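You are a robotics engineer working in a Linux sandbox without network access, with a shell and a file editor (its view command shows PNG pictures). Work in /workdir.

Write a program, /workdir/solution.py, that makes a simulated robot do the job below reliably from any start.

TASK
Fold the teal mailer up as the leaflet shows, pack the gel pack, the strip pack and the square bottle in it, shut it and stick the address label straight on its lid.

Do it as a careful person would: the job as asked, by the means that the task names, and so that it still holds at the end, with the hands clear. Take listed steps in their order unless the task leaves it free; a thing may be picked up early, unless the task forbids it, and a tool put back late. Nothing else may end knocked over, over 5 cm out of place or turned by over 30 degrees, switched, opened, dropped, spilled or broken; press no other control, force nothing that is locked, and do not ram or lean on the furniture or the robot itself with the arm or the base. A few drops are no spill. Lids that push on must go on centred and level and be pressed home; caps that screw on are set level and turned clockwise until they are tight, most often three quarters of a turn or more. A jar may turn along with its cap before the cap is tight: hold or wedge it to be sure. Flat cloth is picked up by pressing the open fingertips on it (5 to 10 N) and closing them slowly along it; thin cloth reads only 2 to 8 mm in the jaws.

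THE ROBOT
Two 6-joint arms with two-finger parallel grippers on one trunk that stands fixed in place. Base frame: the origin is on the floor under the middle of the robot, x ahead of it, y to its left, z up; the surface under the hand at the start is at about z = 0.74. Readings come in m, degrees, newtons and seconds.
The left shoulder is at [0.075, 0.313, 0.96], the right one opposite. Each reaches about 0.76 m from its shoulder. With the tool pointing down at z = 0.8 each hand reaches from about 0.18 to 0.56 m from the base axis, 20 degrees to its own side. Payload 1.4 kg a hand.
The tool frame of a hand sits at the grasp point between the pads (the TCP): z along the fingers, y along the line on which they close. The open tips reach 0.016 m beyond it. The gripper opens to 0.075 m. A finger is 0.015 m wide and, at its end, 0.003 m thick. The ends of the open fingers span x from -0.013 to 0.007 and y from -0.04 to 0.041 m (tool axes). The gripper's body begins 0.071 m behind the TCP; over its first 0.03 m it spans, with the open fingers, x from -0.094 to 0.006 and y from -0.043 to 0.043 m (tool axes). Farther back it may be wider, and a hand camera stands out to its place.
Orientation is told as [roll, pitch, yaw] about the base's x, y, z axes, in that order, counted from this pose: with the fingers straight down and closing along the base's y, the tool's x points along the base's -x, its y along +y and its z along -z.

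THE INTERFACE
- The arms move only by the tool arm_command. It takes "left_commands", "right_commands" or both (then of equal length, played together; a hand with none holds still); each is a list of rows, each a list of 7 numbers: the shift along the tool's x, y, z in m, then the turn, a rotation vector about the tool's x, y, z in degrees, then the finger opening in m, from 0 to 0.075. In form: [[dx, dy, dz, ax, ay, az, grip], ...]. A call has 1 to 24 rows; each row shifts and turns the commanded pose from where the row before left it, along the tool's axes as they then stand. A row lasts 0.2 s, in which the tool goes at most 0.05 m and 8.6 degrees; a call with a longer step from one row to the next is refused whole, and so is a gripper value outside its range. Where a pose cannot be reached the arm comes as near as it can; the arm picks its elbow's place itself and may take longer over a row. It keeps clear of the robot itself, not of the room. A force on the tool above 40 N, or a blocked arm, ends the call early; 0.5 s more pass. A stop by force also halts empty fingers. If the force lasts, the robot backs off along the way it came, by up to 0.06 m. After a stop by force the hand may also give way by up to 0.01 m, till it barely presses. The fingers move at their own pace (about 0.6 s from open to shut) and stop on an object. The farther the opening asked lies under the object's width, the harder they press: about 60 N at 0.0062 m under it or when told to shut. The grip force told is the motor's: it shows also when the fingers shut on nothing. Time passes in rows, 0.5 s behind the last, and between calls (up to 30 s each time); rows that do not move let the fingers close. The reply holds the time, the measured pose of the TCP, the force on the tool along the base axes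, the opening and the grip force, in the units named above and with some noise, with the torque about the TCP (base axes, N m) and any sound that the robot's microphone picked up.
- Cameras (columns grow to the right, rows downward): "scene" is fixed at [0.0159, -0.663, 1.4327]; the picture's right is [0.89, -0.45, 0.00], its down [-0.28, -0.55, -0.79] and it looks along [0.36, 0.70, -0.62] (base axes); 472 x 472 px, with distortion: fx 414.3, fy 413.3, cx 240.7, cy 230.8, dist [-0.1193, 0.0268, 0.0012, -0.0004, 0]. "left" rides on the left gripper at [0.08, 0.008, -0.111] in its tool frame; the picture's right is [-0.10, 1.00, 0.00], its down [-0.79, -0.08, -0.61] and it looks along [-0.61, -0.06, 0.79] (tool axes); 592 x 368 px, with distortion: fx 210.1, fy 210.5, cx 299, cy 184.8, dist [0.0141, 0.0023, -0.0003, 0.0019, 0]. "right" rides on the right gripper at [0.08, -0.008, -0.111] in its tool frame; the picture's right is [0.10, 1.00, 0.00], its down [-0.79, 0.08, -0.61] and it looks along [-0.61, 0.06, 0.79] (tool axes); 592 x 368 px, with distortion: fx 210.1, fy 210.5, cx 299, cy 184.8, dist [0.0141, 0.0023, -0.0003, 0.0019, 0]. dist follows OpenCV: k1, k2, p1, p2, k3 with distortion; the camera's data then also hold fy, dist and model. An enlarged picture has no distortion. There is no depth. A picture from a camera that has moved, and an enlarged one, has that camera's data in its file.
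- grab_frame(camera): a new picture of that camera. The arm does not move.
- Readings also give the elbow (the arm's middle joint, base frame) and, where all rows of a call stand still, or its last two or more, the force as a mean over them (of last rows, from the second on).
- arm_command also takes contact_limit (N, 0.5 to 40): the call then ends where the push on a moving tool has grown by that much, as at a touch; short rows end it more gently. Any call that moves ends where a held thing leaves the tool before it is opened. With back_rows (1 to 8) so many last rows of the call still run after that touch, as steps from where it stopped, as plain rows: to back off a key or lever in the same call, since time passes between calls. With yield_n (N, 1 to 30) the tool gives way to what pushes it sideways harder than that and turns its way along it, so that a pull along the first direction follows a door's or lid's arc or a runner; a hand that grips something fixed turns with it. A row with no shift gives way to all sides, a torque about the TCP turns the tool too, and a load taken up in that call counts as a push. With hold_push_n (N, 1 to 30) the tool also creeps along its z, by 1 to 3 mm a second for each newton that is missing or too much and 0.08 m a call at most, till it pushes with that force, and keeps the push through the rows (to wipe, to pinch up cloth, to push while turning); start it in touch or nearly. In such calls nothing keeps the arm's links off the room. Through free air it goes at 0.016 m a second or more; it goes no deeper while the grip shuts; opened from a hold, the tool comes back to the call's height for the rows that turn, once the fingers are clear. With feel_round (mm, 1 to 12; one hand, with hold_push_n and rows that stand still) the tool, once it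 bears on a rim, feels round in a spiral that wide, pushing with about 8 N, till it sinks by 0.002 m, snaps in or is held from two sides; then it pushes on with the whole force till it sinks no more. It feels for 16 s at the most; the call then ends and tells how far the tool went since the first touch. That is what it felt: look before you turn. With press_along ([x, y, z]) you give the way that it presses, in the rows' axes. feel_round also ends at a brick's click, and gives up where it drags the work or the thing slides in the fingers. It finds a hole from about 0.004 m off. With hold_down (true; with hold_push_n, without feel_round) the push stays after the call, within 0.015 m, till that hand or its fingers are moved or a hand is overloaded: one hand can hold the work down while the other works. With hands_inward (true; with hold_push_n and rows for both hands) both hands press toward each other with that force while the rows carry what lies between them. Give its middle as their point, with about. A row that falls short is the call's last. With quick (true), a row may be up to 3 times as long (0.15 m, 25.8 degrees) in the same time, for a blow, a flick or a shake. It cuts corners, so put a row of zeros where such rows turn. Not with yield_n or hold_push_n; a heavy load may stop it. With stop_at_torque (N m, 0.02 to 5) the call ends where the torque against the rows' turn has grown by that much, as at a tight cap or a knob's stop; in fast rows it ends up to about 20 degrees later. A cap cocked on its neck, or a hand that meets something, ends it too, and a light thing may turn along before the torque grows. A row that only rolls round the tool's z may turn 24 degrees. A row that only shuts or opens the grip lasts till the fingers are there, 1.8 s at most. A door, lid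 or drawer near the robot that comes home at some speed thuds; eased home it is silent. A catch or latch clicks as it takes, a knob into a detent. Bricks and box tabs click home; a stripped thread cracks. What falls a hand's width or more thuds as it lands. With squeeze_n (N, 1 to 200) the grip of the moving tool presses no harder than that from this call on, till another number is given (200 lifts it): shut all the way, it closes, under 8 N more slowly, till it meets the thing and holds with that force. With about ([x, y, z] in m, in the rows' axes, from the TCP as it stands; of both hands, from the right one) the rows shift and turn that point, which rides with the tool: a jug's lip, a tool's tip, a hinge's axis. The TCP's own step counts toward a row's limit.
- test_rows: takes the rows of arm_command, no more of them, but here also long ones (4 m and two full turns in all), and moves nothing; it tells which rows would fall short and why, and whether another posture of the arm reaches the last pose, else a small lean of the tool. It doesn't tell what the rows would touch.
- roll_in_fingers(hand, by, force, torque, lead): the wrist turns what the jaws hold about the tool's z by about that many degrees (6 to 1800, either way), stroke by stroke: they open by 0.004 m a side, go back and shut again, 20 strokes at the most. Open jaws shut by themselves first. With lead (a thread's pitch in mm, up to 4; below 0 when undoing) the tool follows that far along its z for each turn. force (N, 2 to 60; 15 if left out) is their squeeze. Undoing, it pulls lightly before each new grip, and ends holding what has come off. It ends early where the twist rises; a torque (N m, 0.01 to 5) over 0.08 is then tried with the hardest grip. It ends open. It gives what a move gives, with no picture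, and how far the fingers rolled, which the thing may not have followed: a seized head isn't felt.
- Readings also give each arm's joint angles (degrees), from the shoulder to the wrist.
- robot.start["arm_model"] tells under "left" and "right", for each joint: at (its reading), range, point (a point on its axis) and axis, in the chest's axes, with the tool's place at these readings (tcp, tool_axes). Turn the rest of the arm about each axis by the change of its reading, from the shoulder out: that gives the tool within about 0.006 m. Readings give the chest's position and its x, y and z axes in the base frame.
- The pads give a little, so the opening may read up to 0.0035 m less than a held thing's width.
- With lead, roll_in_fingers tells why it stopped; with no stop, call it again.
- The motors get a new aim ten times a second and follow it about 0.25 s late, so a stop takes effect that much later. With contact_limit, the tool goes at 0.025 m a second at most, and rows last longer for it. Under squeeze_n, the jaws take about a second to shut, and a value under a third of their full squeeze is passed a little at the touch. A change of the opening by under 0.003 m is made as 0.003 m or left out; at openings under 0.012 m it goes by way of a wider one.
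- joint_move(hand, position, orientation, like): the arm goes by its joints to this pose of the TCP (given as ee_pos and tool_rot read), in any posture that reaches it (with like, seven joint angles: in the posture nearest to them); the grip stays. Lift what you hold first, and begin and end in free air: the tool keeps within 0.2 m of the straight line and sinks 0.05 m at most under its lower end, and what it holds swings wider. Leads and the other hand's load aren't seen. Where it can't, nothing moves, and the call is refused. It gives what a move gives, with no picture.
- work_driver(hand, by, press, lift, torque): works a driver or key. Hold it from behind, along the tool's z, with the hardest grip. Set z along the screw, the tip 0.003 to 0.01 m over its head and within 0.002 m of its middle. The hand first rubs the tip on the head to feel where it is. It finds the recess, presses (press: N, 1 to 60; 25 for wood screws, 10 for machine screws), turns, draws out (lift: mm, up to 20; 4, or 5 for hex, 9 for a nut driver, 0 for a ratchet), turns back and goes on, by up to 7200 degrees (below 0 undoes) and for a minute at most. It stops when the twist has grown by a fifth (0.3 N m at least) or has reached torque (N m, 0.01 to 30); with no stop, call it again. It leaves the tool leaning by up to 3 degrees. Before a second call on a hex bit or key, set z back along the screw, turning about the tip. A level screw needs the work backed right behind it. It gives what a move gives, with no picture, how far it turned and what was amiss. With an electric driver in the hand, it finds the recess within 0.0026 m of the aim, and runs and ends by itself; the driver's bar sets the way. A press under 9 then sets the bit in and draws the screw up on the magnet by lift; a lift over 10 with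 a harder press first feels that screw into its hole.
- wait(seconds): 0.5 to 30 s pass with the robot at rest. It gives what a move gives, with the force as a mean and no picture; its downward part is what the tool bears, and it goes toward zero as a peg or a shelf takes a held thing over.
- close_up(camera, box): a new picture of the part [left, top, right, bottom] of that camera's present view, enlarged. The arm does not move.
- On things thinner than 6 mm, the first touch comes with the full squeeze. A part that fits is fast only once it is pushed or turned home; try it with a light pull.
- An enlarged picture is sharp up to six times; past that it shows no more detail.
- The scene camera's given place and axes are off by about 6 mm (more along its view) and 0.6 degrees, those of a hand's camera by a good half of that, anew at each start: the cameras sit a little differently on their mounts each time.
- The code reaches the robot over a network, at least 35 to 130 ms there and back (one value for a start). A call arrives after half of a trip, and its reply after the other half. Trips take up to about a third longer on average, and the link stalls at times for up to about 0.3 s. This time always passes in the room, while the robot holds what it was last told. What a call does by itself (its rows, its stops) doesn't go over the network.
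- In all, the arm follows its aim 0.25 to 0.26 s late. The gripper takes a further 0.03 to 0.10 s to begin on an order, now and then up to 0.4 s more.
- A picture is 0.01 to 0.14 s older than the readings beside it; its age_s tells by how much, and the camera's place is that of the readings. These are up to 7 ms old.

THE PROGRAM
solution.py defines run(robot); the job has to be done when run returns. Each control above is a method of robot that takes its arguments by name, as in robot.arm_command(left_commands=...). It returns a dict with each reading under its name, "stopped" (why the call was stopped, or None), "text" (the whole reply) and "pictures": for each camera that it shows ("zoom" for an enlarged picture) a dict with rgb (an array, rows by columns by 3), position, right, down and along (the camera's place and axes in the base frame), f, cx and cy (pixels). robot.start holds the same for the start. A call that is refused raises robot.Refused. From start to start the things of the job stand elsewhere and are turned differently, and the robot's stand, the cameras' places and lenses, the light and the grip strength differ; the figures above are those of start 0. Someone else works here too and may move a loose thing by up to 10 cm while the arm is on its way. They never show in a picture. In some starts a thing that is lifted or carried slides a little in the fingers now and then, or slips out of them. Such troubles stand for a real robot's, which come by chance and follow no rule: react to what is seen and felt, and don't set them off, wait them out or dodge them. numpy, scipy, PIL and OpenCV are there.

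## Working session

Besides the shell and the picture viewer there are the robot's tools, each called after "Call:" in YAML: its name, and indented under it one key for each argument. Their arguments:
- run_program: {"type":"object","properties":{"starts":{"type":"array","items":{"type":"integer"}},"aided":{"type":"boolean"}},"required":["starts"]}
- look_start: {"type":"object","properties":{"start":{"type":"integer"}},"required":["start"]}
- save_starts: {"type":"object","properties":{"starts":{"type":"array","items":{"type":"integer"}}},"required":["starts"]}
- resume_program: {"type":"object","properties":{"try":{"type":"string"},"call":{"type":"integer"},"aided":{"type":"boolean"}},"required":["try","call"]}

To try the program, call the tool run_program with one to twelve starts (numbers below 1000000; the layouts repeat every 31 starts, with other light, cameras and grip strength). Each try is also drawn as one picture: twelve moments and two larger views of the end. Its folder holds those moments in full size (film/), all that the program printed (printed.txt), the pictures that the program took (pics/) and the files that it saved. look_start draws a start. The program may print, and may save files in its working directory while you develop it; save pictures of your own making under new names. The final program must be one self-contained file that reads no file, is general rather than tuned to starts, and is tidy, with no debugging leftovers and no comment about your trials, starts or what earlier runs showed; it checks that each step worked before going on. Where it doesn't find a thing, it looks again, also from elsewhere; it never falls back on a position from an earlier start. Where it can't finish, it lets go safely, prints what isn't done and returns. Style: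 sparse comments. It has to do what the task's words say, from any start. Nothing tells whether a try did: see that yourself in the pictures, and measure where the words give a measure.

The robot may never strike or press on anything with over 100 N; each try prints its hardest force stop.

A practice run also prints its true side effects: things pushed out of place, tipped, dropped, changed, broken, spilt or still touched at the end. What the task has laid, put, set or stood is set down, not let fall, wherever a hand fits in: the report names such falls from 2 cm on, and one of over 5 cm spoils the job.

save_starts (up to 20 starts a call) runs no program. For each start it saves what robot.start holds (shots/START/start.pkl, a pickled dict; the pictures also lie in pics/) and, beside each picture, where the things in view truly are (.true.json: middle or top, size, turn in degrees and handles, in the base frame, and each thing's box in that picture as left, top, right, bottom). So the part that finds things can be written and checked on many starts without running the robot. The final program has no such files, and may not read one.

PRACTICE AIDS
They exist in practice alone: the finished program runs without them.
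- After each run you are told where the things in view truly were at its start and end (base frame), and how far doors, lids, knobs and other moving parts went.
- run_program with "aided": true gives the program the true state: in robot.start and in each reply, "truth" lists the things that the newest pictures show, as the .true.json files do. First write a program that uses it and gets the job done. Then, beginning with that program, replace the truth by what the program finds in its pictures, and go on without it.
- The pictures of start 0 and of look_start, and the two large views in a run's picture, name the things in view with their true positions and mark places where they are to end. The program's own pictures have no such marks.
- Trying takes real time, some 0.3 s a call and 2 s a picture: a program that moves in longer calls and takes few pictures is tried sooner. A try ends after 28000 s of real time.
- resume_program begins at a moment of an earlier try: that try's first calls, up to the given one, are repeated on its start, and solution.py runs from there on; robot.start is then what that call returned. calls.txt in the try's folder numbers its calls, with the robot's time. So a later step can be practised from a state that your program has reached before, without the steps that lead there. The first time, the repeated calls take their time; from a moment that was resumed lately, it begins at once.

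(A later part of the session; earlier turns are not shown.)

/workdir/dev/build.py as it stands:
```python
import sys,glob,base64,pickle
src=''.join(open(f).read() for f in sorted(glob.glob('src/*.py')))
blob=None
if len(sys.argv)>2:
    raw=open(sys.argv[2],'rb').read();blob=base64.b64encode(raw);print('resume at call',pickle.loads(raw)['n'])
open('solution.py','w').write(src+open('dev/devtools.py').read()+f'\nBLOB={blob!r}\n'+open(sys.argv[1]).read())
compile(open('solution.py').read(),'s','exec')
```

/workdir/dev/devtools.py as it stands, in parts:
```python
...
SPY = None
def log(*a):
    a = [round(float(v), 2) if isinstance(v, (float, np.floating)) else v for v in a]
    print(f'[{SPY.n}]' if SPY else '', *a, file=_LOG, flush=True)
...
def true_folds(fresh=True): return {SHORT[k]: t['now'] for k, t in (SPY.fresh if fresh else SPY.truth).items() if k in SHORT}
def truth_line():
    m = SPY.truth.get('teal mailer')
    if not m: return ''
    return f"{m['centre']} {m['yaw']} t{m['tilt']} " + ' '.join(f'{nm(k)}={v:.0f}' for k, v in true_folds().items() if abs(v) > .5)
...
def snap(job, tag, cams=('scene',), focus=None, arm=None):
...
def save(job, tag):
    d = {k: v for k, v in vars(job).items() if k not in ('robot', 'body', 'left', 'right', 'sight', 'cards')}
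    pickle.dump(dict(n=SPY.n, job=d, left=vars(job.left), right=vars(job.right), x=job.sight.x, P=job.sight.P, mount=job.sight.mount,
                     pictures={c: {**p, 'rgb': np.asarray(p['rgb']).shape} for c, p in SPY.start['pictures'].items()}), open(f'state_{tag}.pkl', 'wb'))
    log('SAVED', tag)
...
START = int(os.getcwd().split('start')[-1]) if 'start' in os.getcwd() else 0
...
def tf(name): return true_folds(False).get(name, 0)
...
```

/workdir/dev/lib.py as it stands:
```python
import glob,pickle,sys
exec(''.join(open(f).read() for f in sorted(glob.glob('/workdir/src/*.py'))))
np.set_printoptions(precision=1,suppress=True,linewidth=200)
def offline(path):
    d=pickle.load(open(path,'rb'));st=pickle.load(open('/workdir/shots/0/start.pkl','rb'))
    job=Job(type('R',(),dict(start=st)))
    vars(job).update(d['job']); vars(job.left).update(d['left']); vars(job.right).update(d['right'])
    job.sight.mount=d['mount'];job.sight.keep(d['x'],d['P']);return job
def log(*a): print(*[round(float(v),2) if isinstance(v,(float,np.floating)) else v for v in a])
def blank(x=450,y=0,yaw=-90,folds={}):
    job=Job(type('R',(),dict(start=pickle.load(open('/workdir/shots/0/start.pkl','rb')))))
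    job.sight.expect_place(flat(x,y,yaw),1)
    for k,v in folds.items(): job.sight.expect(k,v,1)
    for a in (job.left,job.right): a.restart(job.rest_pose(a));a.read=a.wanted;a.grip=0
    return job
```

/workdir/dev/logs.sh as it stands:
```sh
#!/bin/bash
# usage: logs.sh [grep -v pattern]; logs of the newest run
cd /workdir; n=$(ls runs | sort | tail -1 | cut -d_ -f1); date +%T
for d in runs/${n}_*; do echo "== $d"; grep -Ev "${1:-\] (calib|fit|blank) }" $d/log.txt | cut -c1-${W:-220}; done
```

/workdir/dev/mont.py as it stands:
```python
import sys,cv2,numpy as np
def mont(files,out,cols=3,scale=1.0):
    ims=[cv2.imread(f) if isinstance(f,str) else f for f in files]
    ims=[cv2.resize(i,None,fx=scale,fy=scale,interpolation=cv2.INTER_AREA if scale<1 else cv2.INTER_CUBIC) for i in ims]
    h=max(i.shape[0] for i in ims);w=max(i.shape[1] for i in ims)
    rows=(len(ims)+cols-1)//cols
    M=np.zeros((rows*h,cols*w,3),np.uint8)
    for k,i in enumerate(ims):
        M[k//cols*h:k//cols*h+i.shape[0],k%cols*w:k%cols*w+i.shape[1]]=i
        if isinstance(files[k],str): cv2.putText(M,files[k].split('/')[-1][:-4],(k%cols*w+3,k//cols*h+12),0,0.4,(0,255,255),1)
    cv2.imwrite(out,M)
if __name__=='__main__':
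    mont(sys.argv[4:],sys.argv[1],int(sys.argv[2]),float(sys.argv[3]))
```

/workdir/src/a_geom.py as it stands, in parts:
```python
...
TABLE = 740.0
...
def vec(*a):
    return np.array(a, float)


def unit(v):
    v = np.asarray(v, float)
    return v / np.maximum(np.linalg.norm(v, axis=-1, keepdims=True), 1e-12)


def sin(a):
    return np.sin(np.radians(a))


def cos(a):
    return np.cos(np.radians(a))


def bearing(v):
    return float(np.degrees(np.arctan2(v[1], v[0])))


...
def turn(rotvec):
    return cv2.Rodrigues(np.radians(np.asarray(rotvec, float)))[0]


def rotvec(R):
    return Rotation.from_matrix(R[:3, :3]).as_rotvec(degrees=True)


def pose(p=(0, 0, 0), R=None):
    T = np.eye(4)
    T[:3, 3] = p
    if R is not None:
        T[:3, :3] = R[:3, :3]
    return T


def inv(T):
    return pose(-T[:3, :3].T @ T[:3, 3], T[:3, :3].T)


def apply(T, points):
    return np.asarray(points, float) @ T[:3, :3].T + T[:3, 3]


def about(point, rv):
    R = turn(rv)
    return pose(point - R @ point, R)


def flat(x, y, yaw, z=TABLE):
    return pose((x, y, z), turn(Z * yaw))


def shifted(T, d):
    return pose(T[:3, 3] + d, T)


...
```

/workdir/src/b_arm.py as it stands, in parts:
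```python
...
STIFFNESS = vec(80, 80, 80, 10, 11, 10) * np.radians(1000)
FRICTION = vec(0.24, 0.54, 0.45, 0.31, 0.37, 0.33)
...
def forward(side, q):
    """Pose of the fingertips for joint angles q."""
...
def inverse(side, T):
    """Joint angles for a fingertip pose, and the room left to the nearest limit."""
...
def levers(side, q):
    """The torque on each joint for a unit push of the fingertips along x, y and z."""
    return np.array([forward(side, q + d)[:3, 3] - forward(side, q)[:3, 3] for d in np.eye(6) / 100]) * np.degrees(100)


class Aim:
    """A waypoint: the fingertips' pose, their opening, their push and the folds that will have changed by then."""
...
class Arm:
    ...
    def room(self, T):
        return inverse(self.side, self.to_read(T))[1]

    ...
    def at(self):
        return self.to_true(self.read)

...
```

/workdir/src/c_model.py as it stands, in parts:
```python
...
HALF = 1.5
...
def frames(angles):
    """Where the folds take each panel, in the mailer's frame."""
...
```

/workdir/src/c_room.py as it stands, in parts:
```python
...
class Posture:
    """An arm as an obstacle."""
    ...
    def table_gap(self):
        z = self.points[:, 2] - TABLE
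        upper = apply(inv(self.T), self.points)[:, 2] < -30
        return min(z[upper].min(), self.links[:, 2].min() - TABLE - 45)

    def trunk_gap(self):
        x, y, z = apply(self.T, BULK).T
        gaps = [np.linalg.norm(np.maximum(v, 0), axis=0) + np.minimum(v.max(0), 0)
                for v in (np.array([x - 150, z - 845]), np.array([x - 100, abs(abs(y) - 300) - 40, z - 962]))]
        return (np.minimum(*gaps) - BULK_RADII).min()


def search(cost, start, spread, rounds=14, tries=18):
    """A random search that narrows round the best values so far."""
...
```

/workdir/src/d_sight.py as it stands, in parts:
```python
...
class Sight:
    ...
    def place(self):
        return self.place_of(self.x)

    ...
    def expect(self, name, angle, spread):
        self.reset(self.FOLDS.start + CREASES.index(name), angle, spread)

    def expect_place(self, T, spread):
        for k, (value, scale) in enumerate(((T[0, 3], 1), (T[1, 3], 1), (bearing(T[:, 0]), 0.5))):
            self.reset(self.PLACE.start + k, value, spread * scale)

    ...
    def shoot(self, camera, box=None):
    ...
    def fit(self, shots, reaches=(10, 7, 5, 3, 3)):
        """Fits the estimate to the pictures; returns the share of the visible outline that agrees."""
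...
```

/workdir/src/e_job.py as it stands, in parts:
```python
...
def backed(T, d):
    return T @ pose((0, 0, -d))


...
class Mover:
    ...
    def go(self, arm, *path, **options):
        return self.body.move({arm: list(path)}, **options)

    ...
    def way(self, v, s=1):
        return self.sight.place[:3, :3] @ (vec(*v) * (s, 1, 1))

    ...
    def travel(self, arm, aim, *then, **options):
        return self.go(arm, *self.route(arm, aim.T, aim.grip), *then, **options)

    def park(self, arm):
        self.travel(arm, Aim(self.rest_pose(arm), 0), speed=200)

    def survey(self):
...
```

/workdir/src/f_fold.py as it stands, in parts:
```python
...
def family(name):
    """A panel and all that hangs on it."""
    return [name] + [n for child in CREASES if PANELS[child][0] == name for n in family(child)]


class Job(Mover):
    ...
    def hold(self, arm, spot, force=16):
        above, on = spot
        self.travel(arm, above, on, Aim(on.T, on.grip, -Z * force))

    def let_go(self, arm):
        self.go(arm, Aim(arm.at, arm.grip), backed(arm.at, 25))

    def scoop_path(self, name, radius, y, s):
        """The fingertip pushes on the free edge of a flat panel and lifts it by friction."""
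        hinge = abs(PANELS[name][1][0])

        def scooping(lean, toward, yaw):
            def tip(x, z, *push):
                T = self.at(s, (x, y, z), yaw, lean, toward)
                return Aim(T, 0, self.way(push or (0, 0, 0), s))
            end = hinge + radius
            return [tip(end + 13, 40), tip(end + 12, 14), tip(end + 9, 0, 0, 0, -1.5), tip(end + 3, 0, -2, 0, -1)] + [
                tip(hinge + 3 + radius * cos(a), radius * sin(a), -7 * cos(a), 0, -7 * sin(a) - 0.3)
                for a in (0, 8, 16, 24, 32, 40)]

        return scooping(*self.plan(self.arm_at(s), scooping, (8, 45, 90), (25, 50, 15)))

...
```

```bash
cd /workdir; W=200 dev/logs.sh; python3 dev/mont.py pics/m.png 4 0.7 runs/028_start14/s*.jpg runs/028_start6/s*.jpg
```

```text
20:21:41
== runs/028_start14
[26] SAVED cal
[26] plan scooping [ 8. 45. 90.] [ 38.  42. 216.  50.  50.  50.]
[26] plan cranking [44.  3. 15. 29.] [ 23.  19. 202.  50.  50.  50.]
[26] plan holding [ 25.  25. 110.  35. 175.] [ 43.  29. 180.  14.  14.  28.]
[36] scoop [0.434, -0.06, 0.741] -91.0 t0 beR=5 | 
[36] moved [-5.2  8.4] 0.72
[45] scoop [0.434, -0.06, 0.741] -91.0 t0 beR=10 | 
[47] [0.434, -0.06, 0.741] -91.0 t0 beR=28 r at [118.9  73.3   6.7] goal [114.2  73.4  13.9] F [ 0.2 -0.7  1.9] w 12.2
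[49] pinch [0.434, -0.06, 0.741] -91.0 t0 beR=43 | r at [112.9  73.6  12.3] goal [114.2  73.4  13.9] F [ 0.6 -0.7  0.5] w 2.2
[50]   bend 43.55 10.5 [0.434, -0.06, 0.741] -91.0 t0 beR=44 back=6 r at [112.9  71.4  15.5] goal [114.2  70.7  19. ] F [ 0.2 -0.8 -1.7] w 2.2
[51]   bend 43.55 21.0 [0.433, -0.06, 0.741] -90.0 t0 beR=44 back=14 r at [112.1  69.9  19.8] goal [114.1  67.   23.6] F [ 0.5 -1.3 -2.3] w 2.2
[52]   bend 43.55 31.5 [0.43, -0.062, 0.741] -88.0 t0 beR=46 back=22 r at [110.9  67.6  23.9] goal [114.1  62.6  27.3] F [ 1.1 -1.3 -1.7] w 2.2
[53]   bend 43.55 42 [0.427, -0.065, 0.741] -86.0 t0 beR=48 back=31 r at [110.6  64.3  27.9] goal [114.   57.6  30.3] F [ 1.1 -1.4 -2.5] w 2.2
[54] crank [0.427, -0.065, 0.741] -86.0 t0 beR=48 back=31 | r at [110.6  64.3  27.9] goal [114.   57.6  30.3] F [ 1.1 -1.4 -2.5] w 2.2
[57] rel [0.426, -0.066, 0.741] -86.0 t0 back=10 beR=24 | 
[57] moved [ 6.1 -7.9] 5.0
[57] SAVED back1
[57] plan sweeping [ 74.  68.  46. 166.  95.  42. 200.] [  5.  19. 188.  -1.  50.  50.]
[57] plan holding [  2. -16. 179.  38. 146.] [ 65.  29. 138.  12.  20.  38.]
[61] [0.426, -0.064, 0.741] -86.0 t0 wR=-1 beR=24 back=9 r at [121.1 133.1   0.9] goal [110. 135.  10.] F [-3.   1.3 -0.7] w 0.0
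[62]   bend 20 [0.427, -0.063, 0.741] -85.0 t0 wR=3 beR=24 back=11 r at [118.2 134.4   8.6] goal [106.  134.7  19.5] F [-3.2  0.8  0.1] w 0.0
[63]   bend 35 [0.428, -0.062, 0.741] -84.0 t0 wR=13 beR=24 back=19 lid=1 r at [115.4 133.8  31.2] goal [102.8 126.6  37.1] F [-2.8 -1.2  0.4] w 0.0
[64]   bend 50 [0.428, -0.062, 0.741] -84.0 t0 beR=24 wR=5 back=7 lid=-1 r at [ 90.8 108.6  49.7] goal [ 93.2 112.   52.2] F [0.  0.  1.4] w 0.0
[65]   bend 65 [0.428, -0.062, 0.741] -84.0 t0 beR=24 back=7 wR=5 lid=-1 r at [80.7 92.9 73.9] goal [83.6 94.  63.8] F [-0.3  0.1 -0.6] w 0.0
[66]   bend 80 [0.428, -0.062, 0.741] -84.0 t0 beR=24 back=7 wR=5 lid=-1 r at [73.1 70.  67.1] goal [74.  73.4 71.2] F [-0.1  0.4 -0.6] w 0.0
[67]   bend 95 [0.428, -0.062, 0.741] -84.0 t0 beR=24 back=7 wR=5 r at [72.3 58.  70.9] goal [74.  54.7 73.8] F [ 0.3 -0.9 -0.4] w 0.0
[68]   bend 110 [0.428, -0.062, 0.741] -84.0 t0 beR=24 back=7 wR=5 r at [73.  38.7 61.6] goal [74.  36.  71.6] F [ 0.7 -1.7  0.5] w 0.0
[69]   bend 125 [0.428, -0.062, 0.741] -84.0 t0 beR=24 back=7 wR=5 r at [74.1 13.8 61.2] goal [74.  18.4 64.5] F [-0.3 -0.  -0.8] w 0.0
[70] mid [0.428, -0.062, 0.741] -84.0 t0 beR=24 back=7 | 
[72]   bend 140 [0.429, -0.063, 0.748] -84.0 t7 beR=24 back=7 r at [74.1  0.3 48.1] goal [74.   3.3 53.1] F [-0.1  0.6  0.3] w 0.0
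[73]   bend 155 [0.429, -0.063, 0.748] -84.0 t7 beR=24 back=7 r at [74.3 -9.8 33.9] goal [74.  -8.3 38.3] F [-0.1  0.3  0.7] w 0.0
[74]   bend 170 [0.429, -0.063, 0.748] -84.0 t7 beR=24 back=7 r at [ 73.8 -16.   18.7] goal [ 74.  -15.7  20.9] F [-0.5 -0.  -0.1] w 0.0
[75]   bend 170 [0.429, -0.063, 0.743] -84.0 t1 beR=24 back=7 r at [ 73.7 -17.1   8.4] goal [ 74.  -18.    8.5] F [-0.6 -0.7 -0.4] w 0.0
[76] over [0.429, -0.063, 0.744] -84.0 t2 beR=24 back=7 | r at [ 73.7 -17.1   8.4] goal [ 74.  -18.    8.5] F [-0.6 -0.7 -0.4] w 0.0
[76] Traceback (most recent call last):
  File "solution.py", line 1051, in run
    experiment(restore(BLOB) if BLOB else Job(SPY))
    ~~~~~~~~~~^^^^^^^^^^^^^^^^^^^^^^^^^^^^^^^^^^^^^
  File "solution.py", line 1092, in experiment
    job.go(R,*[w[k] for k in (12,11,10,9,8)],shifted(w[8].T,job.way((60,25*t,25))),speed=100);snap(job,'up',('scene',));sync(job)
    ~~~~~~^^^^^^^^^^^^^^^^^^^^^^^^^^^^^^^^^^^^^^^^^^^^^^^^^^^^^^^^^^^^^^^^^^^^^^^^^^^^^^^^^^^
  File "solution.py", line 754, in go
    return self.body.move({arm: list(path)}, **options)
           ~~~~~~~~~~~~~~^^^^^^^^^^^^^^^^^^^^^^^^^^^^^^
  File "solution.py", line 227, in move
    tracks = {arm: [(arm.sent, arm.grip)] + arm.commands(s[1:] + s[-1:] * rest) for arm, s in stations.items()}
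                                            ~~~~~~~~~~~~^^^^^^^^^^^^^^^^^^^^^^^
  File "solution.py", line 183, in commands
    raise Failure(f'the {self.name} arm cannot reach far enough')
<run_path>.Failure: the right arm cannot reach far enough

[76] real 167.0 cpu 13.34
== runs/028_start6
[24] SAVED cal
[24] plan scooping [ 8. 45. 90.] [ 32.  42. 224.  50.  50.  50.]
[24] plan cranking [44.  3. 15. 29.] [ 19.  19. 209.  50.  50.  50.]
[24] plan holding [ 25.  25. 110.  35. 175.] [ 39.  29. 192.  14.  14.  28.]
[34] scoop [0.43, -0.058, 0.741] -93.0 t0 beR=4 | 
[34] moved [-1.1 -5.7] -0.36
[43] scoop [0.43, -0.058, 0.741] -93.0 t0 beR=8 | 
[52] scoop [0.43, -0.058, 0.741] -93.0 t0 beR=12 | 
[54] [0.43, -0.058, 0.741] -93.0 t0 beR=27 r at [113.3  88.7   7.9] goal [108.6  89.6  13.9] F [-0.2 -0.1  1.3] w 11.6
[56] pinch [0.43, -0.058, 0.741] -93.0 t0 beR=42 | r at [107.6  88.7  14. ] goal [108.6  89.6  13.9] F [-0.1 -0.3 -0.5] w 2.1
[57]   bend 43.55 10.5 [0.43, -0.058, 0.741] -93.0 t0 beR=43 back=6 r at [107.3  87.1  17.2] goal [108.6  86.8  19. ] F [-0.1 -0.4 -1.9] w 2.1
[58]   bend 43.55 21.0 [0.43, -0.058, 0.741] -92.0 t0 beR=44 back=14 r at [107.3  85.   20.6] goal [108.6  83.2  23.6] F [-0.1 -0.6 -2.5] w 2.2
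[59]   bend 43.55 31.5 [0.427, -0.06, 0.741] -91.0 t0 beR=46 back=22 r at [106.6  82.2  25. ] goal [108.7  78.8  27.3] F [ 0.6 -1.2 -2.3] w 2.3
[60]   bend 43.55 42 [0.424, -0.063, 0.741] -88.0 t0 beR=48 back=31 r at [106.1  79.4  27.9] goal [108.7  73.8  30.3] F [ 0.8 -0.9 -1.7] w 2.3
[61] crank [0.424, -0.063, 0.741] -88.0 t0 beR=48 back=31 | r at [106.1  79.4  27.9] goal [108.7  73.8  30.3] F [ 0.8 -0.9 -1.7] w 2.3
[64] rel [0.423, -0.063, 0.741] -88.0 t0 back=10 beR=23 | 
[64] moved [ 5.4 -6.7] 5.0
[64] SAVED back1
[64] plan sweeping [ 74.  89.  45. 170.  84.  41. 203.] [  6.  11. 182.  -2.  50.  50.]
[64] plan holding [  2. -16. 179.  38. 146.] [ 63.  29. 135.  12.  20.  42.]
[68] [0.424, -0.064, 0.741] -88.0 t0 beR=23 back=8 r at [115.6 133.4   5.6] goal [110. 135.  10.] F [-1.4 -0.3 -0.7] w 0.0
[69]   bend 20 [0.424, -0.064, 0.741] -88.0 t0 beR=23 wR=2 back=10 r at [115.1 132.5  10. ] goal [106.  134.7  19.5] F [-1.9 -0.   0.5] w 0.0
[70]   bend 35 [0.425, -0.064, 0.741] -87.0 t0 beR=23 back=8 r at [103.  124.3  38.2] goal [102.8 126.6  37.1] F [-0.6 -0.7  0.3] w 0.0
[71]   bend 50 [0.425, -0.064, 0.741] -87.0 t0 beR=23 back=8 r at [ 92.  108.7  52.8] goal [ 93.2 112.   52.2] F [-0.3 -0.7 -0.5] w 0.0
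[72]   bend 65 [0.425, -0.064, 0.741] -87.0 t0 beR=23 back=8 r at [83.9 91.9 60.9] goal [83.6 94.  63.8] F [-0.  -0.9 -0.2] w 0.0
[73]   bend 80 [0.425, -0.064, 0.741] -87.0 t0 beR=23 back=8 r at [74.  67.5 68.6] goal [74.  73.4 71.2] F [-0.4 -0.4 -0.7] w 0.0
[74]   bend 95 [0.425, -0.064, 0.741] -87.0 t0 beR=23 back=8 r at [74.7 50.6 72.9] goal [74.  54.7 73.8] F [-0.3 -0.5 -0.5] w 0.0
[75]   bend 110 [0.425, -0.064, 0.741] -87.0 t0 beR=23 back=8 r at [75.9 31.3 68.5] goal [74.  36.  71.6] F [-0.5 -0.6 -0.6] w 0.0
[76]   bend 125 [0.425, -0.064, 0.741] -87.0 t0 beR=23 back=8 r at [74.6 14.8 58.8] goal [74.  18.4 64.5] F [-0.5 -0.  -0.3] w 0.0
[77] mid [0.425, -0.064, 0.741] -87.0 t0 beR=23 back=8 | 
[79]   bend 140 [0.426, -0.064, 0.749] -88.0 t8 beR=23 back=8 r at [73.6  1.  49.5] goal [74.   3.3 53.1] F [-0.2  0.   0.3] w 0.0
[80]   bend 155 [0.426, -0.064, 0.749] -88.0 t8 beR=23 back=8 r at [74.1 -9.9 35.5] goal [74.  -8.3 38.3] F [-0.6  0.2 -0.1] w 0.0
[81]   bend 170 [0.426, -0.064, 0.749] -88.0 t8 beR=23 back=8 r at [ 73.4 -15.8  20.1] goal [ 74.  -15.7  20.9] F [-0.7 -0.3 -0.4] w 0.0
[82]   bend 170 [0.425, -0.064, 0.743] -88.0 t1 beR=20 back=8 r at [ 73.  -18.6   9.1] goal [ 74.  -18.    8.5] F [-0.7 -0.3 -1.1] w 0.0
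[83] over [0.425, -0.064, 0.743] -88.0 t1 beR=20 back=8 | r at [ 73.  -18.6   9.1] goal [ 74.  -18.    8.5] F [-0.7 -0.3 -1.1] w 0.0
[83] Traceback (most recent call last):
  File "solution.py", line 1051, in run
    experiment(restore(BLOB) if BLOB else Job(SPY))
    ~~~~~~~~~~^^^^^^^^^^^^^^^^^^^^^^^^^^^^^^^^^^^^^
  File "solution.py", line 1092, in experiment
    job.go(R,*[w[k] for k in (12,11,10,9,8)],shifted(w[8].T,job.way((60,25*t,25))),speed=100);snap(job,'up',('scene',));sync(job)
    ~~~~~~^^^^^^^^^^^^^^^^^^^^^^^^^^^^^^^^^^^^^^^^^^^^^^^^^^^^^^^^^^^^^^^^^^^^^^^^^^^^^^^^^^^
  File "solution.py", line 754, in go
    return self.body.move({arm: list(path)}, **options)
           ~~~~~~~~~~~~~~^^^^^^^^^^^^^^^^^^^^^^^^^^^^^^
  File "solution.py", line 227, in move
    tracks = {arm: [(arm.sent, arm.grip)] + arm.commands(s[1:] + s[-1:] * rest) for arm, s in stations.items()}
                                            ~~~~~~~~~~~~^^^^^^^^^^^^^^^^^^^^^^^
  File "solution.py", line 183, in commands
    raise Failure(f'the {self.name} arm cannot reach far enough')
<run_path>.Failure: the right arm cannot reach far enough

[83] real 169.61 cpu 13.3
```

View /workdir/pics/m.png

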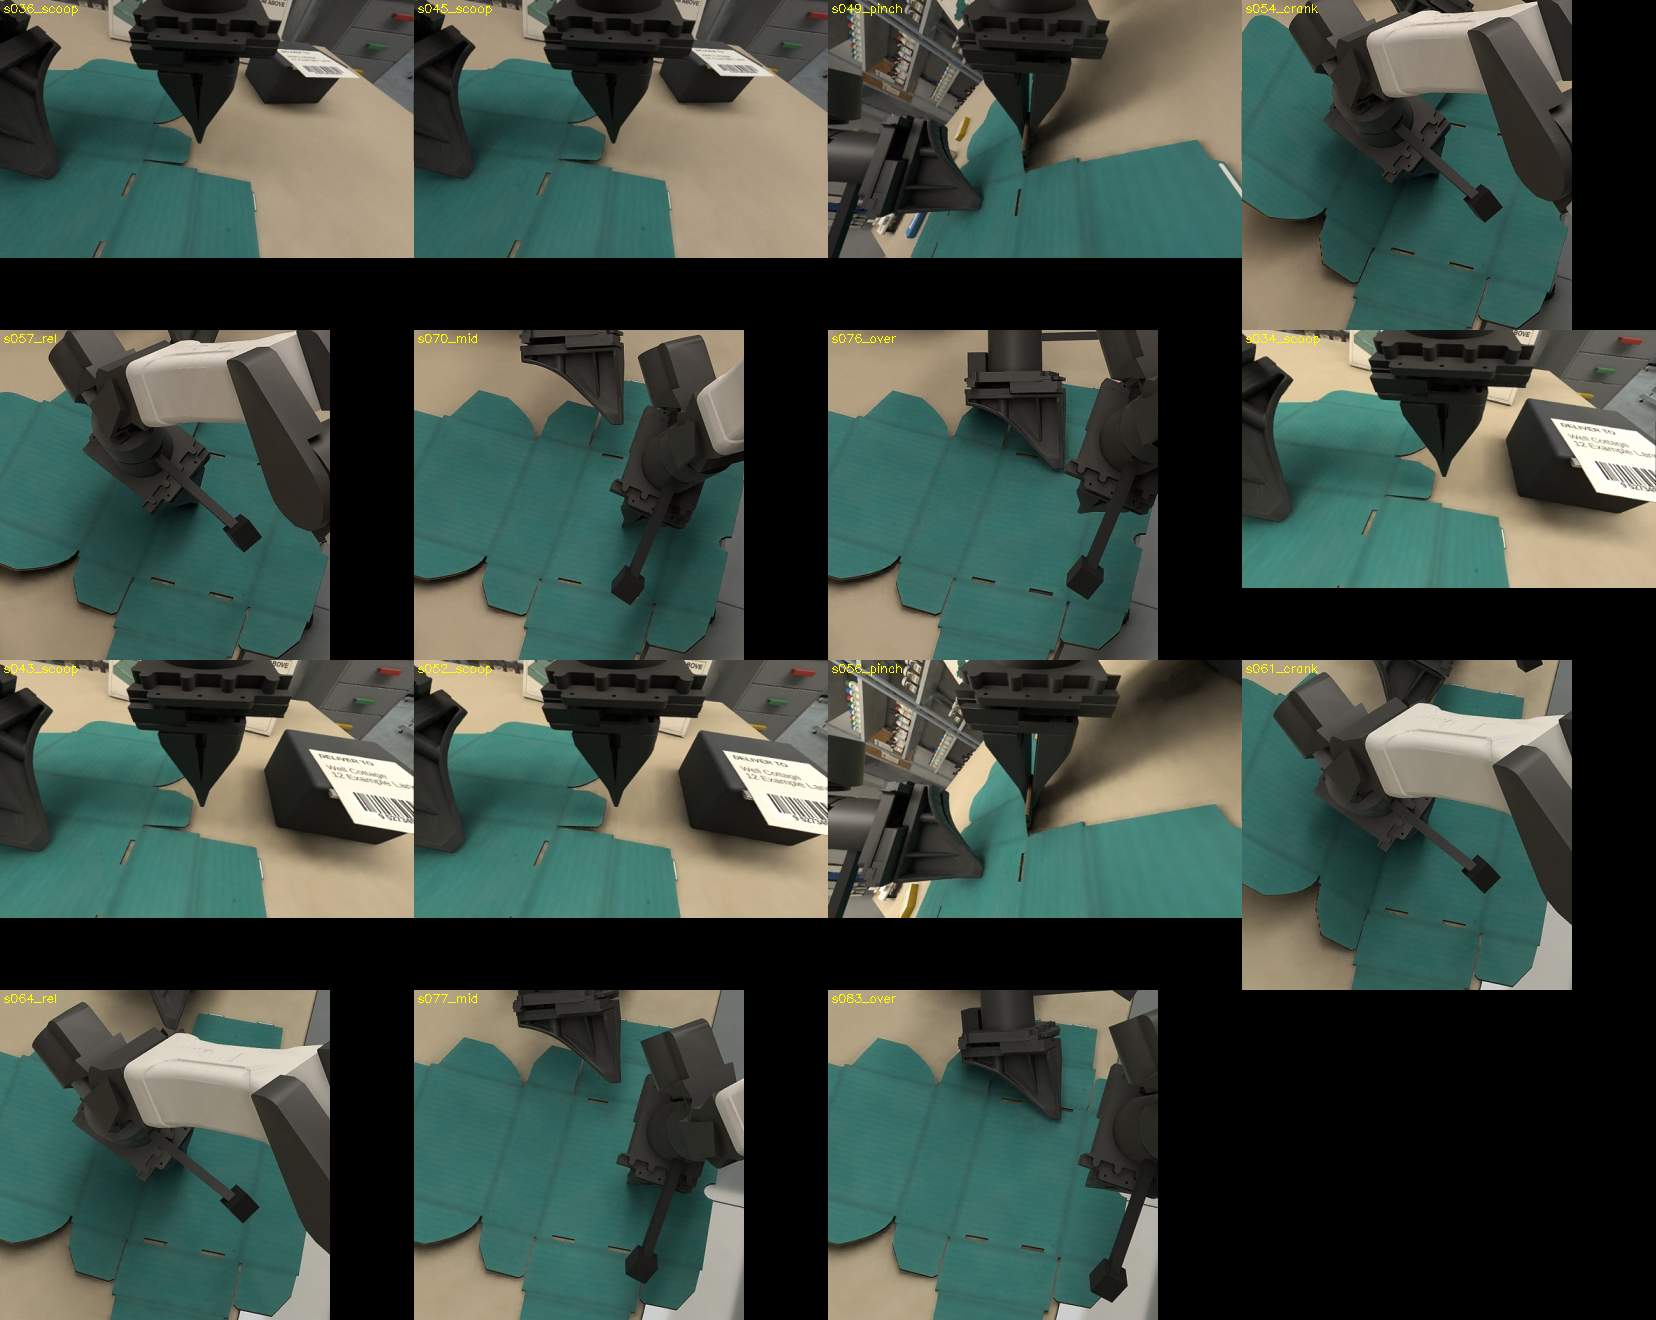

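```bash
cd /workdir; cat > dev/t.py <<'E'
exec(open('dev/lib.py').read())
def grip(job,wall,s,angle,bend,twist,flip,r=32,d=16):
    ear,t=(wall+' ear',s),1 if wall=='back' else -1
    z = turn(Z * twist * s * t) @ (-s * X)
    y=Z*s*flip
    return job.sight.place @ frames({ear: bend, wall: angle})[ear] @ pose(vec(s*(95+d), t * (54 + r), HALF), np.c_[np.cross(y, z), y, z])
for wall in ('back','front'):
  for pl in ((400,-40,-90),(450,-40,-90),(400,-40,-105),(450,-40,-105),(450,0,-120),(480,-40,-90),(480,-40,-75)):
    job=blank(*pl,{'back':90} if wall=='front' else {})
    for flip in (1,) if wall=='back' else (1,-1):
      out=[]
      for tw in (15,25,35,45,55):
        ok=''
        for a in (0,20,40,60,80,100,120,135,150):
            best=-9;bb=None
            for bend in ((35,45,55) if a<10 else (20,30,40,50) if a<50 else (0,20,40) if a<85 else (0,-15) if a<130 else (0,-15,-30)):
                m=job.room(job.right,Aim(grip(job,wall,1,a,bend,tw,flip),0,folds={wall:a}),family(wall))/job.ROOM
                if m.min()>best: best,bb=m.min(),m.argmin()
            ok+='#' if best>.8 else '+' if best>.2 else 'JTBCFO'[bb]
        out.append(f'{tw}:{ok}')
      print(wall,pl,flip,' '.join(out))
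E
python3 dev/t.py
```

```text
Traceback (most recent call last):
  File "/workdir/dev/t.py", line 19, in <module>
    ok+='#' if best>.8 else '+' if best>.2 else 'JTBCFO'[bb]
                                                ~~~~~~~~^^^^
TypeError: string indices must be integers, not 'NoneType'
```

```bash
cd /workdir; sed -i 's/best=-9;/best=-9e9;/' dev/t.py; python3 dev/t.py
```

```text
back (400, -40, -90) 1 15:J###TTTTT 25:J###+TJJJ 35:JJ#++CCCC 45:JJCCCCCCC 55:JJJCCCCCC
back (450, -40, -90) 1 15:J###TTTTT 25:JJ##+JJJJ 35:JJ#++CCCC 45:JJJCCCCCC 55:JJJCCCCCC
back (400, -40, -105) 1 15:####TTTTT 25:####+T+## 35:J##++CC++ 45:JCCCCCCCC 55:JJCCCCCCC
back (450, -40, -105) 1 15:####TTTTT 25:J###+T+## 35:J##++CC++ 45:JJCCCCCCC 55:JJJCCCCCC
back (450, 0, -120) 1 15:####TTT## 25:####+T+## 35:T##++CC++ 45:JCCCCCCCC 55:JJCCCCCCC
back (480, -40, -90) 1 15:JJ##TTTTT 25:JJ##+JJJJ 35:JJJ++CCCC 45:JJJCCCCCC 55:JJJJCCCCC
back (480, -40, -75) 1 15:JJ##TJJJJ 25:JJJ#+JTTT 35:JJJ++CCTT 45:JJJJCCCCC 55:JJJJCCCCC
front (400, -40, -90) 1 15:+#+TTTTTT 25:B##+TTTTT 35:B+##+TTTT 45:BB####+C+ 55:JB####CC+
front (400, -40, -90) -1 15:JJJTTTT#+ 25:JJJJTT++F 35:JJ####CFC 45:JJ####CCC 55:JB####CFF
front (450, -40, -90) 1 15:##+TTTTTT 25:###+TTTTT 35:####+TTTT 45:######+CJ 55:J#####CCJ
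front (450, -40, -90) -1 15:JJJTTTT#+ 25:JJJJTT++F 35:J+####CFC 45:J+####CCF 55:J+####CFJ
front (400, -40, -105) 1 15:B#+TTTTTT 25:BB#+TTTTT 35:BB##+TTTJ 45:BB###+TTJ 55:BB+##+CCJ
front (400, -40, -105) -1 15:B+#TTTT#+ 25:B+##TT++F 35:BB####CFF 45:BB####CCC 55:BB####CFF
front (450, -40, -105) 1 15:##+TTTTTT 25:+##+TTTTT 35:B###+TTTJ 45:B####+TTJ 55:T+###+CCJ
front (450, -40, -105) -1 15:J##TTTT#+ 25:+###TT++F 35:B#####CFF 45:B#####CCC 55:TB####CFF
front (450, 0, -120) 1 15:+#+TTJJJJ 25:B##+TJJJJ 35:B###+JJJJ 45:B+###JJJJ 55:B+###JJJJ
front (450, 0, -120) -1 15:####TTT#+ 25:B###+T++F 35:B#####CFF 45:B+####CCC 55:TB####CFF
front (480, -40, -90) 1 15:##+TTTTTT 25:###+TTTTT 35:####+TTTT 45:######+CJ 55:T#####CCJ
front (480, -40, -90) -1 15:JJJTTTT#+ 25:JJJJTT++F 35:J+#+##CFC 45:J+####CCJ 55:T+####CFJ
front (480, -40, -75) 1 15:##JTTTTTJ 25:###TTTT+J 35:####JTT+J 45:######+CJ 55:T#####CJJ
front (480, -40, -75) -1 15:JJJJJTT#+ 25:JJJJJT++J 35:JJJJ+#CFJ 45:JJJ###CJJ 55:TJJ###JJJ
```

```bash
cd /workdir; cat >> dev/devtools.py <<'E'
def wrench(job, arm):
    q = inverse(arm.side, arm.read)[0]; given = inverse(arm.side, arm.sent)[0] - q
    tau = (given - FRICTION * arm.slack) * STIFFNESS
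    W = np.array([rotvec(forward(arm.side, q + d) @ inv(forward(arm.side, q))) for d in np.eye(6) / 100]) * 100
    s = np.linalg.lstsq(np.c_[levers(arm.side, q), W * 100] / (STIFFNESS * FRICTION)[:, None], tau / (STIFFNESS * FRICTION), rcond=0.02)[0]
    B = job.sight.place[:3, :3].T
    return f"F{B @ s[:3]} M{(B @ s[3:] * 10).round()}cNm ft{(B @ SPY.last[arm.name + '_ft_torque'] * 100).round()} dR{B @ rotvec(arm.goal @ inv(arm.at))} dp{B @ (arm.goal - arm.at)[:3, 3]} w{arm.width:.1f}"
def look(job, cam, spread=6):
    S = job.sight; shot = S.shoot(cam); old = S.place
    for k, v in true_folds(False).items(): S.expect(k, v, 2)
    S.expect_place(S.place, spread); r = S.fit([shot], (14, 10, 6, 4, 3)); d = inv(old) @ S.place
    log('look', cam, r, d[:3, 3], bearing(d[:, 0]))
E
cat > exp/e20.py <<'E'
def grip(job,place,wall,s,angle,pitch,bend,twist,flip=1,r=30,d=16):
    ear,t=(wall+' ear',s),1 if wall=='back' else -1
    z = turn(Z * twist * s * t) @ (-s * X); y=Z*s*flip
    return place @ about(vec(0,-54*t,0),X*pitch*t) @ frames({ear: bend, wall: angle})[ear] @ pose(vec(s*(95+d), t * (54 + r), HALF), np.c_[np.cross(y, z), y, z])
def scoop(job,y,kind):
    R=job.right
    def tip(x,z,a,*push):
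        T={'A':job.at(1,(x,y,z),90,5,0),'B':job.at(1,(x,y,z),90,3+.6*a,0),'C':job.at(1,(x+3,y,z),180,12-.6*a,180)}[kind]
        return Aim(T,0,job.way(push or (0,0,0)))
    job.travel(R,tip(157,40,0),tip(156,14,0));look(job,'right',2)
    job.go(R,tip(152,0,0,0,0,-1.5),tip(146,0,0,-2,0,-1),tip(146,0,0,-7,0,-.5),speed=40)
    job.go(R,*[tip(98+48*cos(a),48*sin(a),a,-7*cos(a),0,-7*sin(a)) for a in (14,28,42)],speed=60);a=truth_line()
    job.go(R,shifted(R.at,job.way((5,0,3))),tip(160,40,0));log('scoop',kind,a,'->',truth_line())
def experiment(job):
    S=job.sight;L,R=job.left,job.right
    job.survey()
    kind={14:'A',45:'B',76:'C'}[START];ear=('back ear',1)
    T=job.at(-1,(20,0,3),150,35,180);job.hold(L,(Aim(backed(T,25),0),Aim(T,0)))
    for k in range(3):
        scoop(job,75,kind)
        if tf(ear)>7: break
    else: return
    B=S.place;G=grip(job,B,'back',1,0,0,42,4)
    up, ahead = G[:3, 1] * np.sign(G[2, 1]), unit(G[:3, 2] * (1, 1, 0))
    def sliding(back, width, lift=0):
        return Aim(shifted(G, up * width / 2 - ahead * back + Z * (TABLE + 1 + lift - (G[:3, 3] - 3 * up)[2])), width, -Z * (not lift))
    job.travel(R,sliding(48,36,25));job.go(R,sliding(46,36),sliding(20,34),sliding(4,24),Aim(G,12),speed=60)
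    job.go(R,Aim(G,0),rest=3);job.let_go(L);job.park(L);log('pinch',truth_line(),wrench(job,R));save(job,'pinch')
    path=[(15,10,38),(25,22,28),(35,35,15),(48,42,5),(70,42,0),(95,42,0),(120,42,0),(140,42,0),(155,40,0),(170,30,0)]
    for k,(a,p,e) in enumerate(path):
        aim=Aim(grip(job,B,'back',1,a,p,e,4),0,-Z*a/30);m=job.room(R,aim)[:3].round()
        if m[0]<0: log('joint',m);break
        job.go(R,aim,speed=80,spin=25);log(a,p,e,m,truth_line(),wrench(job,R))
        if k in (3,6,8): snap(job,f'c{k}')
    job.robot.wait(seconds=20);snap(job,'end',('scene','left'))
    for a,p,e in ((120,42,0),(90,42,0)): job.go(R,grip(job,B,'back',1,a,p,e,4),speed=80);log(a,p,e,truth_line(),wrench(job,R))
    save(job,'top')
E
python3 dev/build.py exp/e20.py; python3 - <<'E'
exec(open('/workdir/dev/lib.py').read())
s=open('/workdir/exp/e20.py').read();exec(s[:s.index('def scoop')])
job=blank(434,-61,-91)
for a,p,e in [(0,0,42),(15,10,38),(25,22,28),(35,35,15),(48,42,5),(70,42,0),(95,42,0),(120,42,0),(140,42,0),(155,40,0),(170,30,0)]:
    T=grip(job,job.sight.place,'back',1,a,p,e,4);print(a,p,e,job.room(job.right,Aim(T,0))[:3].round(),inverse(-1,T)[0].round())
E
```

```text
0 0 42 [ 24.  26. 256.] [-0. 77. 45. 64. 48.  3.]
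15 10 38 [ 36.  52. 220.] [-1. 51. 90. 21. 52.  6.]
25 22 28 [ 24.  28. 213.] [ -4.  42. 109.  -5.  64.  13.]
35 35 15 [  9.  10. 235.] [ -7.  40. 117. -16.  79.  31.]
48 42 5 [  2.  12. 217.] [ -8.  48.  96.  56.  86. 111.]
70 42 0 [-50.   8. 196.] [ -8.  57.  90.  90.  83. 168.]
95 42 0 [-45.  15. 168.] [  -9.   56.   98.   85.   85. -163.]
120 42 0 [ -6.  33. 151.] [  -9.   64.   99.   91.   86. -124.]
140 42 0 [-17.  21. 147.] [ -9.  74.  94. 105.  86. -86.]
155 40 0 [-27. -15. 152.] [ -9.  82.  87. 115.  86. -61.]
170 30 0 [-35. -44. 164.] [ -9.  89.  78. 123.  86. -51.]
```

```bash
cd /workdir; ls runs | tail -3; python3 - <<'E'
exec(open('/workdir/dev/lib.py').read())
s=open('/workdir/exp/e20.py').read();exec(s[:s.index('def scoop')])
job=blank(434,-61,-91);B=job.sight.place
for tw in (4,):
 for yaw,dy in ((-22,40),(-30,60)):
  print(tw,yaw)
  for a,p,e,k in [(0,0,42,0),(15,10,38,.3),(25,24,30,.6),(35,40,18,1),(45,48,5,1),(70,48,0,1),(95,48,0,1),(120,48,0,1),(140,46,0,1),(155,42,0,1),(165,38,0,1)]:
    P=shifted(about(apply(B,(100,0,0)),Z*yaw*k)@B,(0,dy*k,0))
    T=grip(job,P,'back',1,a,p,e,tw);print(a,p,e,job.room(job.right,Aim(T,0))[:3].round(),inverse(-1,T)[0].round(),P[:2,3])
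E
```

```text
027_start0
028_start14
028_start6
4 -22
0 0 42 [ 24.  26. 256.] [-0. 77. 45. 64. 48.  3.] [434. -61.]
15 10 38 [ 39.  52. 206.] [-1. 47. 99.  8. 49. -5.] [445.5 -49.9]
25 24 30 [ 39.  31. 178.] [ -0.  35. 128. -38.  49.  -9.] [456.8 -40. ]
35 40 18 [  7.  17. 159.] [  3.  36. 147. -81.  47.  -5.] [471.3 -28.9]
45 48 5 [  0.  18. 161.] [  1.  39. 147. -88.  60.  10.] [471.3 -28.9]
70 48 0 [ -6.  16. 142.] [  3.  41. 150. -94.  62.  35.] [471.3 -28.9]
95 48 0 [-22.  27. 109.] [   6.   51.  154. -110.   58.   57.] [471.3 -28.9]
120 48 0 [-36.  40.  89.] [   7.   64.  151. -124.   56.   79.] [471.3 -28.9]
140 46 0 [-42.  17.  89.] [   7.   73.  146. -130.   56.   95.] [471.3 -28.9]
155 42 0 [-43. -11.  96.] [   6.   78.  140. -131.   57.  105.] [471.3 -28.9]
165 38 0 [-42. -28. 103.] [   5.   81.  136. -130.   58.  110.] [471.3 -28.9]
4 -30
0 0 42 [ 24.  26. 256.] [-0. 77. 45. 64. 48.  3.] [434. -61.]
15 10 38 [ 40.  52. 201.] [ -0.  45. 102.   3.  48.  -9.] [449.6 -44.5]
25 24 30 [ 42.  31. 168.] [  2.  34. 133. -45.  44. -15.] [464.8 -30.4]
35 40 18 [  1.  17. 137.] [ 10.  36. 151. -87.  32.  -9.] [483.8 -15.3]
45 48 5 [ -7.  18. 137.] [  8.  39. 152. -95.  45.   7.] [483.8 -15.3]
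70 48 0 [-13.  16. 120.] [  11.   42.  154. -101.   46.   32.] [483.8 -15.3]
95 48 0 [-27.  27.  88.] [  15.   52.  156. -115.   40.   55.] [483.8 -15.3]
120 48 0 [-40.  40.  68.] [  18.   66.  153. -128.   37.   79.] [483.8 -15.3]
140 46 0 [-45.  17.  68.] [  18.   74.  148. -133.   37.   96.] [483.8 -15.3]
155 42 0 [-45. -11.  74.] [  16.   79.  142. -133.   39.  106.] [483.8 -15.3]
165 38 0 [-45. -28.  81.] [  15.   82.  139. -133.   40.  112.] [483.8 -15.3]
```

```bash
cd /workdir; cat > dev/t.py <<'E'
exec(open('/workdir/dev/lib.py').read())
s=open('/workdir/exp/e20.py').read();exec(s[:s.index('def scoop')])
job=blank(434,-61,-91);R=job.right
for tw in (5,15,25):
  print('twist',tw);last=vec(0,42,434,-61,-91 if tw<10 else -105 if tw<20 else -112)
  for a in (0,15,30,50,70,90,110,130,145,155):
    def T(v): return grip(job,flat(*v[2:]),'back',1,a,v[0],v[1],tw)
    def m(v):
        P=Posture(-1,T(v),0);return vec(R.room(T(v)),P.table_gap(),P.trunk_gap())
    def cost(v,b):
        if v[0]<0 or (a==0 and v[0]>0): return 1e9
        return np.square(np.maximum(0,1-m(v)/(10,14,25))).sum()*3+.02*np.square((v-last)/(15,15,30,30,10)).sum()+.15*(min(v[1],0)/20)**2+(.05*(v[1]/20)**2 if a>60 else 0)+.03
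    last=search(cost,last,vec(25 if a else 0,30,40,40,15),20,40);print(a,last.round(),m(last).round(),inverse(-1,T(last))[0].round())
E
python3 dev/t.py
```

```text
twist 5
0 [  0.  42. 434. -61. -91.] [ 20.  24. 258.] [-0. 79. 40. 68. 48.  4.]
15 [  0.  42. 434. -61. -91.] [ 40.  35. 234.] [-0. 60. 74. 37. 48.  4.]
30 [  0.  42. 434. -61. -91.] [ 41.  38. 214.] [-0. 49. 97. 11. 47.  4.]
50 [  0.  49. 435. -60. -91.] [ 50.  14. 187.] [  3.  38. 124. -27.  38.   1.]
70 [  0.  79. 411. -62. -91.] [ 17.  -9. 111.] [ 23.  36. 150. -71. -10.  -9.]
90 [   0.  105.  390.  -30. -101.] [ 10. -58.  34.] [ 53.  55. 137. -78. -77. -23.]
110 [  0. 104. 430.  10. -86.] [ -46. -111.   66.] [  49.   86.  111. -134.  -57.   18.]
130 [  0. 134. 470.  27. -71.] [ -46. -132.  140.] [  48.  113.   46. -134.  -64.   34.]
145 [  0. 162. 510. -13. -56.] [ -27. -108.  203.] [  43.  123.   14. -112.  -77.   12.]
155 [ 24. 186. 531. -53. -41.] [  8.   9. 214.] [  37.   69.   95.  -54.  -72. -110.]
twist 15
0 [   0.   43.  434.  -61. -105.] [ 29.  14. 229.] [-3. 70. 59. 59. 48. -2.]
15 [   0.   43.  434.  -61. -105.] [ 43.  39. 202.] [-2. 55. 85. 34. 45. -3.]
30 [   0.   43.  434.  -61. -105.] [ 47.  44. 178.] [ -1.  43. 105.  10.  41.  -4.]
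50 [   0.   43.  434.  -61. -105.] [ 48.  31. 153.] [  2.  33. 127. -21.  35.  -3.]
70 [   0.   68.  432.  -59. -103.] [ 29.  13. 118.] [ 20.  29. 146. -52.  -6. -13.]
90 [   0.   93.  406.  -56. -111.] [ 22. -35.  43.] [ 47.  41. 144. -56. -66. -37.]
110 [  0. 116. 446. -48. -96.] [-28. -85.  90.] [  46.   74.  118. -116.  -77.    5.]
130 [  1. 144. 486.  -9. -81.] [ -56. -101.  160.] [  46.  113.   31. -144.  -80.   57.]
145 [ 14. 174. 525. -49. -66.] [ -2. -21. 217.] [ 39.  82.  82. -89. -90. -54.]
155 [ 23. 187. 565. -68. -51.] [  9.  10. 241.] [  33.   69.   93.  -52.  -68. -109.]
twist 25
0 [   0.   56.  435.  -60. -112.] [ 16.  14. 240.] [-1. 74. 49. 72. 39. -8.]
15 [   0.   56.  435.  -60. -112.] [ 42.  45. 206.] [  1.  55.  79.  46.  34. -11.]
30 [   0.   56.  435.  -60. -112.] [ 61.  57. 172.] [  3.  41. 101.  23.  27. -13.]
50 [   0.   56.  435.  -60. -112.] [ 51.  60. 134.] [  8.  28. 124.  -5.  17. -14.]
70 [   7.   26.  436.  -61. -112.] [ 33.  14. 147.] [  2.  28. 142. -40.  39.  14.]
90 [  20.    6.  436.  -61. -111.] [ 23.  14. 136.] [  1.  27. 152. -56.  48.  47.]
110 [  20.    1.  438.  -60. -111.] [ 10.  14. 103.] [  4.  36. 158. -78.  45.  62.]
130 [  15.   -4.  444.  -59. -104.] [ 10.  14. 115.] [  2.  44. 152. -78.  52.  82.]
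145 [ 15.  -6. 453. -62. -97.] [ 10.  14. 135.] [ -1.  52. 145. -78.  59.  99.]
155 [ 12. -14. 445. -31. -97.] [ 10.  14. 126.] [  6.  52. 146. -78.  51. 108.]
```

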